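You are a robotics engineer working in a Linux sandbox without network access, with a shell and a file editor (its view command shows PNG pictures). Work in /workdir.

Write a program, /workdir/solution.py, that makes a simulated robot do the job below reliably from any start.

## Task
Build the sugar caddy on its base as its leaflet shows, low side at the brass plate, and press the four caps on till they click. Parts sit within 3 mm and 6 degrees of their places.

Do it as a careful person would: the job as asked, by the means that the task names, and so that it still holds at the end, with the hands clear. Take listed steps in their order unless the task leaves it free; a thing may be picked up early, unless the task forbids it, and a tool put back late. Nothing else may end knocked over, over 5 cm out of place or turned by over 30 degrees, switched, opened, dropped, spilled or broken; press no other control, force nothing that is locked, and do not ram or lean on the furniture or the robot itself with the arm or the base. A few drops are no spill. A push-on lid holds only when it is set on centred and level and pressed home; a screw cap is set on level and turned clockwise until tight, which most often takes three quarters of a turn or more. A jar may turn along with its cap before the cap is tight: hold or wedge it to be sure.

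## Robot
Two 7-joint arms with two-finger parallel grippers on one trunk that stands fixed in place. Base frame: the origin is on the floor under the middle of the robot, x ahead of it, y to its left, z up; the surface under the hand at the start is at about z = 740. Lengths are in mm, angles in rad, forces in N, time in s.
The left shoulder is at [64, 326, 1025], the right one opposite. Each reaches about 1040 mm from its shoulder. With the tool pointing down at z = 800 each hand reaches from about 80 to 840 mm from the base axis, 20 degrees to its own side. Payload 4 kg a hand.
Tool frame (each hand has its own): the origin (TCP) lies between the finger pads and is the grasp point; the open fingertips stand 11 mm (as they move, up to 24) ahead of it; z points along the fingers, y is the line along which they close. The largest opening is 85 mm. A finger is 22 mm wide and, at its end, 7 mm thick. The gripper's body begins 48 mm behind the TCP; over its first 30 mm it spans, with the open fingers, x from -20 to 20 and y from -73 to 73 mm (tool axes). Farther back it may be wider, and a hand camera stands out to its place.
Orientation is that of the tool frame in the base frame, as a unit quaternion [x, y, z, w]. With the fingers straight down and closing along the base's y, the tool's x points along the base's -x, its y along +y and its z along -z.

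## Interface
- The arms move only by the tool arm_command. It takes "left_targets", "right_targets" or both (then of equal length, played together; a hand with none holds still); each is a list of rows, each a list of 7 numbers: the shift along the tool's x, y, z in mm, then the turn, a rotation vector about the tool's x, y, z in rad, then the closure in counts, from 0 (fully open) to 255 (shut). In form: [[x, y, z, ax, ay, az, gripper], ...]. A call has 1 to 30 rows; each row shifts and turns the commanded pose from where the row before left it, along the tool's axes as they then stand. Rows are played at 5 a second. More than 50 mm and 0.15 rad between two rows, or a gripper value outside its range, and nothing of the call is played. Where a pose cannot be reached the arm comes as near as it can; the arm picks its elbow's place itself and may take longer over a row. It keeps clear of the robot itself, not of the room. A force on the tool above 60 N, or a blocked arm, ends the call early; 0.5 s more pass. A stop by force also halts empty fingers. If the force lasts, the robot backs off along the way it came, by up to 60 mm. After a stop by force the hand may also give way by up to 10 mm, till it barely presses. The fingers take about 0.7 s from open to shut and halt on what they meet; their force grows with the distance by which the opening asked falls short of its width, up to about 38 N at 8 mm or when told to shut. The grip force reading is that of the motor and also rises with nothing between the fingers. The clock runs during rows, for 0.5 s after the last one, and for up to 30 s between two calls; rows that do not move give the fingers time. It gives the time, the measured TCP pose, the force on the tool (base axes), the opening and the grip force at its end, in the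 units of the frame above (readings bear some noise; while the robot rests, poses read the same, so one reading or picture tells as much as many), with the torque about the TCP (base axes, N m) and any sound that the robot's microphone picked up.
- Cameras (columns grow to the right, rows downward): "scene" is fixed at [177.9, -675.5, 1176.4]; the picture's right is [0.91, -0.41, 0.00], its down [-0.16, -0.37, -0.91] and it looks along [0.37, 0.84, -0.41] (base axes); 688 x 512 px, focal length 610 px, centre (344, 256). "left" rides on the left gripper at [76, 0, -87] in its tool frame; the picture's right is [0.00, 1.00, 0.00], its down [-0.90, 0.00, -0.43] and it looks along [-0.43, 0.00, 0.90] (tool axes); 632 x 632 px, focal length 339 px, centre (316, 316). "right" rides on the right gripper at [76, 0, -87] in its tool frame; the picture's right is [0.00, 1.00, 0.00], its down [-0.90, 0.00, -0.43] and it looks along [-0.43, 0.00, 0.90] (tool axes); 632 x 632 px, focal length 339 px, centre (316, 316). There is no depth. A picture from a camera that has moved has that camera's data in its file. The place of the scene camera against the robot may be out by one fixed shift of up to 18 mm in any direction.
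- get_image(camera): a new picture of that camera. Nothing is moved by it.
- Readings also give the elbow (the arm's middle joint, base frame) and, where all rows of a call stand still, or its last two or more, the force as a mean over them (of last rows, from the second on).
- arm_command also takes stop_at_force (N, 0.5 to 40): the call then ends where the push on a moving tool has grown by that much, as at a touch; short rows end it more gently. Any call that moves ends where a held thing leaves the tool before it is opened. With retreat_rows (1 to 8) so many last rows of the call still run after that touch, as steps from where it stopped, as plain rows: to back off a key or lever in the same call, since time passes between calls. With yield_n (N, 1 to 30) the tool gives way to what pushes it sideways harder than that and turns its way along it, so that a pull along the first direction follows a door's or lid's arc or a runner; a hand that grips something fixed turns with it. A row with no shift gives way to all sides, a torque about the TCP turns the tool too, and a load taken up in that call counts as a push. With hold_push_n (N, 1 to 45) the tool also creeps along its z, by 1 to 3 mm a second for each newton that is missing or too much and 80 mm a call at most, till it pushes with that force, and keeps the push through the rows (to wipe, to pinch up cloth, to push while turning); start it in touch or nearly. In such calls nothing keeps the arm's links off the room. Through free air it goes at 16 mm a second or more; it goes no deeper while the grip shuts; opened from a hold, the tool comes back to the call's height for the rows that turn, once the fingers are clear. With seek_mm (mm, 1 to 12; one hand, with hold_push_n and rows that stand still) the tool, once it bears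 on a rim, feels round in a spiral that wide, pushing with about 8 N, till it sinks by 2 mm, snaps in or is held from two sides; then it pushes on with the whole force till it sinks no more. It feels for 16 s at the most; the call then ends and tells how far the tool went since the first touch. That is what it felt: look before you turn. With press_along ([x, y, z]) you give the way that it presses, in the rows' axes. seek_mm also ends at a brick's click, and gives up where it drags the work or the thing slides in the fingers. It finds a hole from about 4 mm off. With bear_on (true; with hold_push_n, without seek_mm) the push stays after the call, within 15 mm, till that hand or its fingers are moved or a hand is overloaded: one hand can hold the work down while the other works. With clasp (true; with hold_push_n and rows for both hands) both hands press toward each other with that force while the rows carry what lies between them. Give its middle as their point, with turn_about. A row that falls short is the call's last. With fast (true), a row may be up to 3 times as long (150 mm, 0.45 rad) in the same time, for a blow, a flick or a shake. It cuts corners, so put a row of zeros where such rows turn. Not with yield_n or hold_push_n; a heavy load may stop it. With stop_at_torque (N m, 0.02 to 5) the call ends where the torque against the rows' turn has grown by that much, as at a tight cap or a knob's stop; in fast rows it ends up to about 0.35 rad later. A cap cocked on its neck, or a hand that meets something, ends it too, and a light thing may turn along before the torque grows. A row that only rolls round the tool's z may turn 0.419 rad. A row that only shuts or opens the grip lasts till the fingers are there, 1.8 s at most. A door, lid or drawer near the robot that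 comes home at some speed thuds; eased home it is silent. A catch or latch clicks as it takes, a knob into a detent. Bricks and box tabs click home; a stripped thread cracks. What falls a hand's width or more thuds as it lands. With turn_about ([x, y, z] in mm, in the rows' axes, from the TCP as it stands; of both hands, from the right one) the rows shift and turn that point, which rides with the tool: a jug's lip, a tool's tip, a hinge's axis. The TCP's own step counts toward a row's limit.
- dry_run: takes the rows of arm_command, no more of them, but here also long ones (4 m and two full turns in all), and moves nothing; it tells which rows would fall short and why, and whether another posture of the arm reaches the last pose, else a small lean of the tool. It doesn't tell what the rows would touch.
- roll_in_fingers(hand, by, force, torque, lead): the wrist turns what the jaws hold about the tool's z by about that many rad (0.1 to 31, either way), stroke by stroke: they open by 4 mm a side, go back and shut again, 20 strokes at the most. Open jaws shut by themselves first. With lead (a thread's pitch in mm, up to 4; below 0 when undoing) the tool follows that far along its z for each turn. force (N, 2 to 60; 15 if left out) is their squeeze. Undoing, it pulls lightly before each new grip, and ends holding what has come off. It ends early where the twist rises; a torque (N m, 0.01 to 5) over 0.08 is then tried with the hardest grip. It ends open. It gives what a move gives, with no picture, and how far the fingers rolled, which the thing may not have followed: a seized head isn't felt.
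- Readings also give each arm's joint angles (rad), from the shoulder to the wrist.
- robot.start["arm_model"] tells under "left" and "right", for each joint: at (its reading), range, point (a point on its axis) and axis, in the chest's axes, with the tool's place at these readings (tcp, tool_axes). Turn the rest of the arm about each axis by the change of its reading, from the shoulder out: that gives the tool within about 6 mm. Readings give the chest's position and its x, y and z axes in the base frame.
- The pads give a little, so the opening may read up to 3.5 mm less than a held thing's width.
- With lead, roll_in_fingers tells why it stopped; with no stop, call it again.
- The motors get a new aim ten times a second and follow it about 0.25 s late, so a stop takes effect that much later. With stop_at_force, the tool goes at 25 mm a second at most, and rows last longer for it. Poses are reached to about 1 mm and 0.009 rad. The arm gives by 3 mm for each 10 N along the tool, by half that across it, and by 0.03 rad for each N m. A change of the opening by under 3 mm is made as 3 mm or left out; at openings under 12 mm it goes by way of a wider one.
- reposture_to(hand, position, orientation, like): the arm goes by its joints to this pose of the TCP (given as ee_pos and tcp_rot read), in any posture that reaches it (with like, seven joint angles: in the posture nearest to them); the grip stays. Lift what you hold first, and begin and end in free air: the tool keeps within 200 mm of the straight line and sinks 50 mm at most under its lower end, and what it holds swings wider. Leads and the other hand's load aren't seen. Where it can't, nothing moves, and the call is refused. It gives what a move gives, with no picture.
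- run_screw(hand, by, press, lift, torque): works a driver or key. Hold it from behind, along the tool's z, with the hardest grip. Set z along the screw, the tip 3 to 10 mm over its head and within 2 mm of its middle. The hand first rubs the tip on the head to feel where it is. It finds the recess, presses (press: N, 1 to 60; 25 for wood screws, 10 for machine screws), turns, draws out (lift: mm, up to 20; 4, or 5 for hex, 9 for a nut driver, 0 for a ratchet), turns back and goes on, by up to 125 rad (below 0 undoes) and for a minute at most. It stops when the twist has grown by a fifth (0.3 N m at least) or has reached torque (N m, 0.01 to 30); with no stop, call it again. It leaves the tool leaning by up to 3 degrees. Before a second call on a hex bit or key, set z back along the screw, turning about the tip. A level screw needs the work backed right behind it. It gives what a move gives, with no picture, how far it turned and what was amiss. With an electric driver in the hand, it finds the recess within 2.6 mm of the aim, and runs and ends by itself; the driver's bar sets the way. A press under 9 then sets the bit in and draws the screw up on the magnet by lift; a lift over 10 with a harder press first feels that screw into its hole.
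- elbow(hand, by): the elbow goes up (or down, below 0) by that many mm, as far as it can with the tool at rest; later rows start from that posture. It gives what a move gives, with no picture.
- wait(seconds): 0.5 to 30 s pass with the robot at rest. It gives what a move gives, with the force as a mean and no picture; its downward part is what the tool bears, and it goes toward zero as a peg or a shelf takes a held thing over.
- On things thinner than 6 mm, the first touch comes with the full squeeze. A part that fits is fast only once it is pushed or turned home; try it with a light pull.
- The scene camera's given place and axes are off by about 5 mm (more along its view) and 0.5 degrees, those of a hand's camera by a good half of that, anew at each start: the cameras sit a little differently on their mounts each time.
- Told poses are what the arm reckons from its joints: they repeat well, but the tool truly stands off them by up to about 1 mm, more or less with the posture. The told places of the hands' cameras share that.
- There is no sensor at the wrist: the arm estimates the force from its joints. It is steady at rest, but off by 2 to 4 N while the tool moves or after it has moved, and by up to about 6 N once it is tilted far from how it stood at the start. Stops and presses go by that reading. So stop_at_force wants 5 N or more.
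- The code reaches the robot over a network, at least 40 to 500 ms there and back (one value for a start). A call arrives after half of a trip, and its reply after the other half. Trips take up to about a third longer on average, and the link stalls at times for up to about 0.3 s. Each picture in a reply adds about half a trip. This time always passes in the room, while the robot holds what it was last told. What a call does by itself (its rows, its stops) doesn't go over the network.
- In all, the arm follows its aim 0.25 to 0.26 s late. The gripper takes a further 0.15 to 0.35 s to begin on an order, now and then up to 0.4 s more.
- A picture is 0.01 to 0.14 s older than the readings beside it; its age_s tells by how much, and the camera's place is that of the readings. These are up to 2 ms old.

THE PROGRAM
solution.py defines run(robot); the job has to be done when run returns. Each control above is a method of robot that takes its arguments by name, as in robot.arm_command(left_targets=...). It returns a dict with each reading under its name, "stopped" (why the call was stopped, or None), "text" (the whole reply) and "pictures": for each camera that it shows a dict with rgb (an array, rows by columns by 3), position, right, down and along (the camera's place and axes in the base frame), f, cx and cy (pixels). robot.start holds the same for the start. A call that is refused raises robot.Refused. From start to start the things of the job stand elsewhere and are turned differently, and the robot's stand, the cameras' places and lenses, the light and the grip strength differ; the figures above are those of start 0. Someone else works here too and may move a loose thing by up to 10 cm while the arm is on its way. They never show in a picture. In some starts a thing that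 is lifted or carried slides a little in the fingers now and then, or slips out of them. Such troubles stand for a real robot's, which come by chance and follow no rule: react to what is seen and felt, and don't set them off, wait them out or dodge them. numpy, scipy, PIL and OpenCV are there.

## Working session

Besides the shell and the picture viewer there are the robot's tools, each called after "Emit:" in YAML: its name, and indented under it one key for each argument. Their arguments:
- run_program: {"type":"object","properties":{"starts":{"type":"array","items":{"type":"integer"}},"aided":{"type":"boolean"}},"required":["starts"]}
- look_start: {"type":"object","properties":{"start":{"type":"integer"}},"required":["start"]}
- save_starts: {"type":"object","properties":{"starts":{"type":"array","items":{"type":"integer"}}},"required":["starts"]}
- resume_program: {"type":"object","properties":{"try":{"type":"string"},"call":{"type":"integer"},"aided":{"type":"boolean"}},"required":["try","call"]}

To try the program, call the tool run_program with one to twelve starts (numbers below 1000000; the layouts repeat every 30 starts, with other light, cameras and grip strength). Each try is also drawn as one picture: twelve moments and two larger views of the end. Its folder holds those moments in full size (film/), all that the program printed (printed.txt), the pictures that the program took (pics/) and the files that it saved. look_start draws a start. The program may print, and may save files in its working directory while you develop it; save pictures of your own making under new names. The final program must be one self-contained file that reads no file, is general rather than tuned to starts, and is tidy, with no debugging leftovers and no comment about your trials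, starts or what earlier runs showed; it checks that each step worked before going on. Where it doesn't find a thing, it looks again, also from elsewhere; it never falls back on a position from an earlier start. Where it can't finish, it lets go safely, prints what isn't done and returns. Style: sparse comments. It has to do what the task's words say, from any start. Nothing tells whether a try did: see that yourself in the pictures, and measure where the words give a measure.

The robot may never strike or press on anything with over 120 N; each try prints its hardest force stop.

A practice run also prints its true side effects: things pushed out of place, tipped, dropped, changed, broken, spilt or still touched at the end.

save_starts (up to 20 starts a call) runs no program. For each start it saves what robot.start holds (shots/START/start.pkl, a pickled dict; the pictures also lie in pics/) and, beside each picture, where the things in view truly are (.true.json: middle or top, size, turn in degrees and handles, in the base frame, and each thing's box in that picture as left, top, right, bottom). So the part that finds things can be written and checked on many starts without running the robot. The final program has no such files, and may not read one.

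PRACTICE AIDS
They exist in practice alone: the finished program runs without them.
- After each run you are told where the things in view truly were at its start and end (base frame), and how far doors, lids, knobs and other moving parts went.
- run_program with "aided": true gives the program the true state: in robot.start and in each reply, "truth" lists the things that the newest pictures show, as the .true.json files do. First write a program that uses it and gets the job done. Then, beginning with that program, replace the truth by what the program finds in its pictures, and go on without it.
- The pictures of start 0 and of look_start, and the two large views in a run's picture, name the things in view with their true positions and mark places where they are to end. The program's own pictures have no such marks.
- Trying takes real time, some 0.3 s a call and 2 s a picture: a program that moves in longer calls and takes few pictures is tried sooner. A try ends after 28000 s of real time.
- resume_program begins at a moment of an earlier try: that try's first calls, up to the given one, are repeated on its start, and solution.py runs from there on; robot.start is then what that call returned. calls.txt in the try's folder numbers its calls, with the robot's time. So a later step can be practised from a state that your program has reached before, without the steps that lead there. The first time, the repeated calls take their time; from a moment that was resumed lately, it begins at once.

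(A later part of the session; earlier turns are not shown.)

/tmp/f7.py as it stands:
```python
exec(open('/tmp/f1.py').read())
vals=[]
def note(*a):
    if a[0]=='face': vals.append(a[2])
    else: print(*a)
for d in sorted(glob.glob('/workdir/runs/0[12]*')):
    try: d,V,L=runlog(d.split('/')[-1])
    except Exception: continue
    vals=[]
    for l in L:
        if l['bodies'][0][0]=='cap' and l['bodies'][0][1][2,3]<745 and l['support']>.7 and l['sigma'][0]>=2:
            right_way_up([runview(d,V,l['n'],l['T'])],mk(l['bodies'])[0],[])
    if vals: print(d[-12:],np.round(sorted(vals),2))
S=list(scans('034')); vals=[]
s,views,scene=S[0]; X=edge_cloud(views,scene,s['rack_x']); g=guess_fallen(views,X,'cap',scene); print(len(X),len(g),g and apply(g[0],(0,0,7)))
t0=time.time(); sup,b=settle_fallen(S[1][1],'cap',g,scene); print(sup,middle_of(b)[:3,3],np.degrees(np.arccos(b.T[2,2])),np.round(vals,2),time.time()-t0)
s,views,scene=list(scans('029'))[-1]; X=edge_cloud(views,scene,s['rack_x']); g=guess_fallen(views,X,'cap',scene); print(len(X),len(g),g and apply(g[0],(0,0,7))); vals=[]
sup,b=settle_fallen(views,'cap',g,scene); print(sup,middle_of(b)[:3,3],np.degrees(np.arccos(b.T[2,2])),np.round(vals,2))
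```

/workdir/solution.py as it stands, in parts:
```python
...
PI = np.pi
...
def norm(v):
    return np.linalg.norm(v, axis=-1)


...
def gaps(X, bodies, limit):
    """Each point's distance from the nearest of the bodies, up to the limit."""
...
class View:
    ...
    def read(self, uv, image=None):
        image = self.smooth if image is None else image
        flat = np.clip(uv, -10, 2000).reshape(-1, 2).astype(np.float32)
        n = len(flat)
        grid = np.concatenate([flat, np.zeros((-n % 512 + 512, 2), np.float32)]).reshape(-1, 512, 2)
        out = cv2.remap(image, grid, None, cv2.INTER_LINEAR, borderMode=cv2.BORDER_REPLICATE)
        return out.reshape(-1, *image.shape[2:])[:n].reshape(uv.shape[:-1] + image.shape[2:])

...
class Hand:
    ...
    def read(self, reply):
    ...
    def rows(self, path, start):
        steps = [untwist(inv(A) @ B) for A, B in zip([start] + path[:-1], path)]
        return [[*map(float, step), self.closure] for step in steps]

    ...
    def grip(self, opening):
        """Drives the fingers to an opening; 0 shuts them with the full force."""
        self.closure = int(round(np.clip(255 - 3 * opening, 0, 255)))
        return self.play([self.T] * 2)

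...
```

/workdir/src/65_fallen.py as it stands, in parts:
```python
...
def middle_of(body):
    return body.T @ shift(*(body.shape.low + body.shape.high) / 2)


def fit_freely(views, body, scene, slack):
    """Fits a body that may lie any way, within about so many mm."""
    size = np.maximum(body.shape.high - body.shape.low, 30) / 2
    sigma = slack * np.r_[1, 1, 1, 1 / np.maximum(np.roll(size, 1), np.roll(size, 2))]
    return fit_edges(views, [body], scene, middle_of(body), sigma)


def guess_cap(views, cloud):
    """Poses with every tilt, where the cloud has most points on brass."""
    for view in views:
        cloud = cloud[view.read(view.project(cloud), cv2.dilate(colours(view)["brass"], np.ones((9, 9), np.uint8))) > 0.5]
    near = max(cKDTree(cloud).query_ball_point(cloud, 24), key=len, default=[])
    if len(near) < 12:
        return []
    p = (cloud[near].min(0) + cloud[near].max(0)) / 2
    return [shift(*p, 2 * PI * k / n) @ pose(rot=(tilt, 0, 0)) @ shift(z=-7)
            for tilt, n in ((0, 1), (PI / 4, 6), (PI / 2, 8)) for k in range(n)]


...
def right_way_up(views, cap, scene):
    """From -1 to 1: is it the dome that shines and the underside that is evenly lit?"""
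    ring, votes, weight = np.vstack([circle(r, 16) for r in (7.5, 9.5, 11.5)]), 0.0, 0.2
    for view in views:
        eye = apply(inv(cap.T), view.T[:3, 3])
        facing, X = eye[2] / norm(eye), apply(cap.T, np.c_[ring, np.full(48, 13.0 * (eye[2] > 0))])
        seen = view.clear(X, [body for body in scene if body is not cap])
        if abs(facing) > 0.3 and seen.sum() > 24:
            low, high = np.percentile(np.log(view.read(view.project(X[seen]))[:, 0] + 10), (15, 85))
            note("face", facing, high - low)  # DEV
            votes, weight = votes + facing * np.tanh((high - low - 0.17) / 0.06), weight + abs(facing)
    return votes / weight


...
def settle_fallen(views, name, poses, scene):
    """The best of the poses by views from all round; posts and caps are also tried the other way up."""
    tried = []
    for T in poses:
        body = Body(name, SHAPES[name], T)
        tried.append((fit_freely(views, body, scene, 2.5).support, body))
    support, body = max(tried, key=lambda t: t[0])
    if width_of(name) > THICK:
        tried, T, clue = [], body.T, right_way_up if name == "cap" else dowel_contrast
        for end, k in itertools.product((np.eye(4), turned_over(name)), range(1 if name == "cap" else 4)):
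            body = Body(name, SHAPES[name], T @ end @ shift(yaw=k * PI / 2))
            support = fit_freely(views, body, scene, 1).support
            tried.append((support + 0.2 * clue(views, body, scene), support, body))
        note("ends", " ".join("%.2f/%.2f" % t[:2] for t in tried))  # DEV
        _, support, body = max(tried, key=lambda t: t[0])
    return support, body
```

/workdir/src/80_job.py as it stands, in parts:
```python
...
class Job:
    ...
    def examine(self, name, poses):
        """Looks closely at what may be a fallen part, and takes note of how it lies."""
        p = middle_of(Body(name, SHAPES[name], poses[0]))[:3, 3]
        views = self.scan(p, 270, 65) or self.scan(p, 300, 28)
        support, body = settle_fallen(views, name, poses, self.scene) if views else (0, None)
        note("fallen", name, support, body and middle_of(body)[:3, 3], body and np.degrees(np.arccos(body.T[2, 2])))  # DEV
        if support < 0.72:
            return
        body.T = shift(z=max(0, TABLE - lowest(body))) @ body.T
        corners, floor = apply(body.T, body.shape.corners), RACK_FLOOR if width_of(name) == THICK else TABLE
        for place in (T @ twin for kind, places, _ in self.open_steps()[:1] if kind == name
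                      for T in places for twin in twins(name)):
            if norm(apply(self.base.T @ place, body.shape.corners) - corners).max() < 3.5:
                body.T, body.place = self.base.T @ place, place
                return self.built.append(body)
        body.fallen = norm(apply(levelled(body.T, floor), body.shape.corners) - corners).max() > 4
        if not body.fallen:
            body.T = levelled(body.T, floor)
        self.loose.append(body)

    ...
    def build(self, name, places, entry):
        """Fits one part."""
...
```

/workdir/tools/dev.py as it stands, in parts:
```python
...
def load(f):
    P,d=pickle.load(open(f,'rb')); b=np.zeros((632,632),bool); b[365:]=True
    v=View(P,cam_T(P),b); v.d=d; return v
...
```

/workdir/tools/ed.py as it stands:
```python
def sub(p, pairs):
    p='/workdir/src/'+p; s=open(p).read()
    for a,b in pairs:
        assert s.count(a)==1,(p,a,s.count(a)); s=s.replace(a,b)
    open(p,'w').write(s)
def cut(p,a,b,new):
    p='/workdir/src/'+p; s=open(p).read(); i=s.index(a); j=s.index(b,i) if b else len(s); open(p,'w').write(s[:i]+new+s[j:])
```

```bash
cd /workdir; python3 - <<'EOF'
exec(open('/workdir/tools/ed.py').read())
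sub('65_fallen.py',[
('np.maximum(body.shape.high - body.shape.low, 30) / 2','np.maximum(body.shape.high - body.shape.low, 150 if body.name == "cap" else 30) / 2'),
('((0, 1), (PI / 4, 6), (PI / 2, 8))','((0, 1), (PI, 1), (PI / 4, 6), (PI / 2, 8))'),
('(high - low - 0.17) / 0.06','(high - low - 0.25) / 0.08'),
('''        tried.append((fit_freely(views, body, scene, 2.5).support, body))
    support, body = max(tried, key=lambda t: t[0])
''','''        support = fit_freely(views, body, scene, 2.5).support
        tried.append((support + 0.15 * (name == "cap" and abs(T[2, 2]) > 0.9), support, body))
    _, support, body = max(tried, key=lambda t: t[0])
'''),
])
sub('80_job.py',[('''        if support < 0.72:
            return
''','''        if support < 0.72 or gaps(middle_of(body)[None, :3, 3], self.scene, 3)[0] < 2:
            return
''')])
EOF
sed -i '/^for d in sorted/,/if vals: print/d' /tmp/f7.py; python3 /tmp/f7.py
cat > /tmp/drop.py <<'EOF'

# ---- practice only: lets go of the load at a random point of a carry
_RNG = np.random.default_rng(_SEED)
_DROPS = {}
_play = Hand.play
def _play2(self, path, **options):
    name = self.load and self.load.name
    if name and not options and len(path) > 5 and not self.load.fallen and _DROPS.get(name, 0) < _WANT.get(name, 0):
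        ks = [k for k in range(2, len(path) - 2) if norm((path[k + 1] - path[k])[:2, 3]) > 10]
        if ks and _RNG.random() < 0.7:
            _DROPS[name] = _DROPS.get(name, 0) + 1
            k = int(_RNG.choice(ks)); rows = self.rows(path[:k + 4], self.T)
            for row in rows[k:]: row[6] = max(0, 255 - 3 * int(self.width + 14))
            for i in range(0, len(rows), 30): self.read(self.robot.arm_command(**{self.side + "_targets": rows[i:i + 30]}))
            note("FORCED DROP", name, self.T[:3, 3])
            return self.grip(0)
    return _play(self, path, **options)
Hand.play = _play2
EOF
cat > tools/droptest.sh <<'EOF'
#!/bin/bash
# usage: droptest.sh WANT STOP
cd /workdir; tools/build.sh; echo "_SEED=int(time.time()*1000)%100000; _WANT=$1" >> solution.py; cat /tmp/drop.py >> solution.py
cat >> solution.py <<EOT
def _adv(self, _a=Job.advance):
    if sum(b.checked for b in self.built) >= $2: return False
    return _a(self)
Job.advance = _adv
EOT
EOF
chmod +x tools/droptest.sh; tools/droptest.sh '{"short post":2,"tall post":2}' 4
```

```text
55 16 [317.676 -80.319 753.875]
ends 0.65/0.83 1.00/0.82
0.8160087909553521 [320.531 -78.705 748.591] 179.4063865411526 [0.09 0.03 0.04 0.06 0.09 0.03 0.05 0.04] 0.9067535400390625
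540 16 [258.956 139.015 747.125]
ends 0.72/0.91 1.08/0.89
0.8893003440484768 [259.259 139.152 746.722] 1.4461433493626947 [0.45 0.54 0.5  0.4  0.46 0.52 0.47 0.45]
2087 solution.py
```

Emit:
run_program:
  starts: [2,13,14,17]
  aided: true

```text
start 2: the program ran to its end; ended at 511 s after 391 calls; force stops 0; side effects: caddy post1 is still touched; picture: runs/035_start2/film.png
truly, at the start (base frame, mm): caddy base middle [430.0, 100.0, 750.0], turned -90.0 degrees; short post middle [451.0, 270.0, 776.0], turned 86.0 degrees; short post middle [227.0, 3.0, 776.0], turned 40.0 degrees; tall post middle [258.0, 145.0, 792.0], turned 47.0 degrees; tall post middle [477.0, -80.0, 792.0], turned 95.0 degrees; low front board middle [405.0, 462.0, 775.0], turned 0.0 degrees; tall back board middle [405.0, 366.0, 791.0], turned 0.0 degrees; long divider middle [405.0, 414.0, 777.0], turned 0.0 degrees; long divider middle [405.0, 318.0, 777.0], turned 0.0 degrees; sloped end board middle [460.0, -118.0, 790.0], turned 0.0 degrees; sloped end board middle [460.0, -214.0, 790.0], turned 0.0 degrees; sloped divider middle [460.0, -166.0, 791.0], turned 0.0 degrees; sloped divider middle [460.0, -262.0, 791.0], turned 0.0 degrees; brass post cap middle [276.0, -196.0, 747.0], turned -15.0 degrees; brass post cap middle [242.0, -319.0, 747.0], turned -140.0 degrees; brass post cap middle [342.0, -142.0, 747.0], turned -77.0 degrees
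truly, at the end (base frame, mm): caddy base middle [430.0, 100.0, 750.0], turned -90.0 degrees; short post middle [352.0, 218.0, 784.0], turned -90.0 degrees; short post middle [329.0, 540.0, 1045.0], turned 34.0 degrees; tall post middle [258.0, 145.0, 792.0], turned 47.0 degrees; tall post middle [477.0, -80.0, 792.0], turned 95.0 degrees; low front board middle [405.0, 462.0, 775.0], turned 0.0 degrees; tall back board middle [405.0, 366.0, 791.0], turned 0.0 degrees; long divider middle [405.0, 414.0, 777.0], turned 0.0 degrees; long divider middle [405.0, 318.0, 777.0], turned 0.0 degrees; sloped end board middle [460.0, -118.0, 790.0], turned 0.0 degrees; sloped end board middle [460.0, -214.0, 790.0], turned 0.0 degrees; sloped divider middle [460.0, -166.0, 791.0], turned 0.0 degrees; sloped divider middle [460.0, -262.0, 791.0], turned 0.0 degrees; brass post cap middle [276.0, -196.0, 747.0], turned -15.0 degrees; brass post cap middle [242.0, -319.0, 747.0], turned -140.0 degrees; brass post cap middle [342.0, -142.0, 747.0], turned -77.0 degrees
Setback: the short post faces another way
Setback: the short post slipped out of the fingers
Setback: the short post cannot be put down
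Setback: the short post faces another way
Setback: the short post slipped out of the fingers
Setback: the short post cannot be put down
Setback: the short post cannot be put down
Not done: 1 x short post, 2 x tall post, 1 x front board, 1 x back board, 2 x end board, 2 x long divider, 2 x sloped divider, 4 x cap

start 13: the program ran to its end; ended at 658 s after 687 calls; force stops 0; side effects: caddy post1 is still touched; picture: runs/035_start13/film.png
truly, at the start (base frame, mm): caddy base middle [445.0, 31.0, 750.0], turned -80.0 degrees; short post middle [467.0, -178.0, 776.0], turned -72.0 degrees; short post middle [235.0, 224.0, 776.0], turned -132.0 degrees; tall post middle [234.0, 96.0, 792.0], turned -65.0 degrees; tall post middle [252.0, -320.0, 792.0], turned -2.0 degrees; low front board middle [405.0, 362.0, 775.0], turned 0.0 degrees; tall back board middle [405.0, 266.0, 791.0], turned 0.0 degrees; long divider middle [405.0, 314.0, 777.0], turned 0.0 degrees; long divider middle [405.0, 218.0, 777.0], turned 0.0 degrees; sloped end board middle [460.0, -218.0, 790.0], turned 0.0 degrees; sloped end board middle [460.0, -314.0, 790.0], turned 0.0 degrees; sloped divider middle [460.0, -266.0, 791.0], turned 0.0 degrees; sloped divider middle [460.0, -362.0, 791.0], turned 0.0 degrees; brass post cap middle [264.0, -76.0, 747.0], turned 70.0 degrees; brass post cap middle [267.0, -206.0, 747.0], turned -17.0 degrees; brass post cap middle [336.0, -247.0, 747.0], turned -105.0 degrees
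truly, at the end (base frame, mm): caddy base middle [445.0, 31.0, 750.0], turned -80.0 degrees; short post middle [467.0, -178.0, 776.0], turned -72.0 degrees; short post middle [88.0, 211.0, 754.0], turned 81.0 degrees; tall post middle [234.0, 96.0, 792.0], turned -65.0 degrees; tall post middle [252.0, -320.0, 792.0], turned -2.0 degrees; low front board middle [405.0, 362.0, 775.0], turned 0.0 degrees; tall back board middle [405.0, 266.0, 791.0], turned 0.0 degrees; long divider middle [405.0, 314.0, 777.0], turned 0.0 degrees; long divider middle [405.0, 218.0, 777.0], turned 0.0 degrees; sloped end board middle [460.0, -218.0, 790.0], turned 0.0 degrees; sloped end board middle [460.0, -314.0, 790.0], turned 0.0 degrees; sloped divider middle [460.0, -266.0, 791.0], turned 0.0 degrees; sloped divider middle [460.0, -362.0, 791.0], turned 0.0 degrees; brass post cap middle [264.0, -76.0, 747.0], turned 70.0 degrees; brass post cap middle [267.0, -206.0, 747.0], turned -17.0 degrees; brass post cap middle [336.0, -247.0, 747.0], turned -105.0 degrees
Setback: not found: short post
Setback: the short post slipped out of the fingers
Setback: the fallen short post cannot be gripped
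Setback: the fallen short post cannot be gripped
Setback: the fallen short post cannot be gripped
Setback: the fallen short post cannot be gripped
Not done: 2 x short post, 2 x tall post, 1 x front board, 1 x back board, 2 x end board, 2 x long divider, 2 x sloped divider, 4 x cap

start 14: the program ran to its end; ended at 461 s after 323 calls; force stops 0; side effects: caddy post0 is still touched; caddy post2 is still touched; picture: runs/035_start14/film.png
truly, at the start (base frame, mm): caddy base middle [469.0, -5.0, 750.0], turned -89.0 degrees; short post middle [269.0, -94.0, 776.0], turned -123.0 degrees; short post middle [383.0, -363.0, 776.0], turned 102.0 degrees; tall post middle [275.0, -1.0, 792.0], turned 141.0 degrees; tall post middle [316.0, -174.0, 792.0], turned -3.0 degrees; low front board middle [455.0, 312.0, 775.0], turned 0.0 degrees; tall back board middle [455.0, 216.0, 791.0], turned 0.0 degrees; long divider middle [455.0, 264.0, 777.0], turned 0.0 degrees; long divider middle [455.0, 168.0, 777.0], turned 0.0 degrees; sloped end board middle [510.0, -268.0, 790.0], turned 0.0 degrees; sloped end board middle [510.0, -364.0, 790.0], turned 0.0 degrees; sloped divider middle [510.0, -316.0, 791.0], turned 0.0 degrees; sloped divider middle [510.0, -412.0, 791.0], turned 0.0 degrees; brass post cap middle [301.0, -226.0, 747.0], turned -118.0 degrees; brass post cap middle [266.0, -469.0, 747.0], turned 144.0 degrees; brass post cap middle [464.0, -216.0, 747.0], turned -62.0 degrees
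truly, at the end (base frame, mm): caddy base middle [469.0, -5.0, 750.0], turned -89.0 degrees; short post middle [437.0, -204.0, 1044.0], turned 91.0 degrees; short post middle [389.0, 111.0, 784.0], turned -89.0 degrees; tall post middle [195.0, 2.0, 754.0], turned 70.0 degrees; tall post middle [316.0, -174.0, 792.0], turned -3.0 degrees; low front board middle [455.0, 312.0, 775.0], turned 0.0 degrees; tall back board middle [455.0, 216.0, 791.0], turned 0.0 degrees; long divider middle [455.0, 264.0, 777.0], turned 0.0 degrees; long divider middle [455.0, 168.0, 777.0], turned 0.0 degrees; sloped end board middle [510.0, -268.0, 790.0], turned 0.0 degrees; sloped end board middle [510.0, -364.0, 790.0], turned 0.0 degrees; sloped divider middle [510.0, -316.0, 791.0], turned 0.0 degrees; sloped divider middle [510.0, -412.0, 791.0], turned 0.0 degrees; brass post cap middle [301.0, -226.0, 747.0], turned -118.0 degrees; brass post cap middle [266.0, -469.0, 747.0], turned 144.0 degrees; brass post cap middle [464.0, -216.0, 747.0], turned -62.0 degrees
Setback: the short post slipped out of the fingers
Setback: the short post slipped out of the fingers
Setback: the short post cannot be put down
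Setback: the short post cannot be put down
Setback: it found no way there; nothing moved
Setback: it found no way there; nothing moved
Setback: it found no way there; nothing moved
Not done: 1 x short post, 2 x tall post, 1 x front board, 1 x back board, 2 x end board, 2 x long divider, 2 x sloped divider, 4 x cap
(_Proxy(robot))
    ~~~~^^^^^^^^^^^^^^^
  File "solution.py", line 2034, in run
    job.park(hand)
    ~~~~~~~~^^^^^^
  File "solution.py", line 1342, in park
    hand.read(self.robot.reposture_to(
              ~~~~~~~~~~~~~~~~~~~~~~~^
        hand=hand.side, position=T[:3, 3].tolist(), like=[-0.6 * hand.sign, 0.2, 0, 1.6, 0, 1.3, 0],
        ^^^^^^^^^^^^^^^^^^^^^^^^^^^^^^^^^^^^^^^^^^^^^^^^^^^^^^^^^^^^^^^^^^^^^^^^^^^^^^^^^^^^^^^^^^^^
        orientation=Rotation.from_matrix(T[:3, :3]).as_quat().tolist()))
        ^^^^^^^^^^^^^^^^^^^^^^^^^^^^^^^^^^^^^^^^^^^^^^^^^^^^^^^^^^^^^^^
  File "solution.py", line 2073, in call
    r = getattr(self._r, name)(**k)
           ~~~~~~~~~~~~^^
Refused: it found no way there; nothing moved

start 17: the program ran to its end; ended at 429 s after 336 calls; force stops 0; side effects: none; picture: runs/035_start17/film.png
truly, at the start (base frame, mm): caddy base middle [480.0, 0.0, 750.0], turned -90.0 degrees; short post middle [317.0, -62.0, 776.0], turned -125.0 degrees; short post middle [387.0, -333.0, 776.0], turned 29.0 degrees; tall post middle [464.0, 177.0, 792.0], turned 113.0 degrees; tall post middle [524.0, -176.0, 792.0], turned 37.0 degrees; low front board middle [455.0, 362.0, 775.0], turned 0.0 degrees; tall back board middle [455.0, 266.0, 791.0], turned 0.0 degrees; long divider middle [455.0, 314.0, 777.0], turned 0.0 degrees; long divider middle [455.0, 218.0, 777.0], turned 0.0 degrees; sloped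 end board middle [510.0, -218.0, 790.0], turned 0.0 degrees; sloped end board middle [510.0, -314.0, 790.0], turned 0.0 degrees; sloped divider middle [510.0, -266.0, 791.0], turned 0.0 degrees; sloped divider middle [510.0, -362.0, 791.0], turned 0.0 degrees; brass post cap middle [394.0, -277.0, 747.0], turned 3.0 degrees; brass post cap middle [306.0, -220.0, 747.0], turned 179.0 degrees; brass post cap middle [400.0, -208.0, 747.0], turned 170.0 degrees
truly, at the end (base frame, mm): caddy base middle [480.0, 0.0, 750.0], turned -90.0 degrees; short post middle [334.0, 184.0, 754.0], turned 85.0 degrees; short post middle [281.0, -132.0, 776.0], turned -149.0 degrees; tall post middle [464.0, 177.0, 792.0], turned 113.0 degrees; tall post middle [524.0, -176.0, 792.0], turned 37.0 degrees; low front board middle [455.0, 362.0, 775.0], turned 0.0 degrees; tall back board middle [455.0, 266.0, 791.0], turned 0.0 degrees; long divider middle [455.0, 314.0, 777.0], turned 0.0 degrees; long divider middle [455.0, 217.0, 777.0], turned 0.0 degrees; sloped end board middle [510.0, -218.0, 790.0], turned 0.0 degrees; sloped end board middle [510.0, -314.0, 790.0], turned 0.0 degrees; sloped divider middle [510.0, -266.0, 791.0], turned 0.0 degrees; sloped divider middle [510.0, -362.0, 791.0], turned 0.0 degrees; brass post cap middle [394.0, -277.0, 747.0], turned 3.0 degrees; brass post cap middle [306.0, -220.0, 747.0], turned 179.0 degrees; brass post cap middle [400.0, -208.0, 747.0], turned 170.0 degrees
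Setback: the short post slipped out of the fingers
Setback: the short post cannot be put down
Setback: the short post cannot be put down
Setback: the short post cannot be put down
Setback: the short post cannot be put down
Setback: the short post cannot be put down
Setback: the short post slipped out of the fingers
Not done: 2 x short post, 2 x tall post, 1 x front board, 1 x back board, 2 x end board, 2 x long divider, 2 x sloped divider, 4 x cap
Traceback (most recent call last):
  File "solution.py", line 2082, in run
    _run(_Proxy(robot))
    ~~~~^^^^^^^^^^^^^^^
  File "solution.py", line 2034, in run
    job.park(hand)
    ~~~~~~~~^^^^^^
  File "solution.py", line 1340, in park
    if hand.joints[1] < -0.3 or not self.drive(hand, T):
                                    ~~~~~~~~~~^^^^^^^^^
  File "solution.py", line 1327, in drive
    self.check(hand, hand.play(path))
    ~~~~~~~~~~^^^^^^^^^^^^^^^^^^^^^^^
  File "solution.py", line 1333, in check
    raise Setback(f"the {hand.load.name} slipped out of the fingers")
<run_path>.Setback: the short post slipped out of the fingers
```

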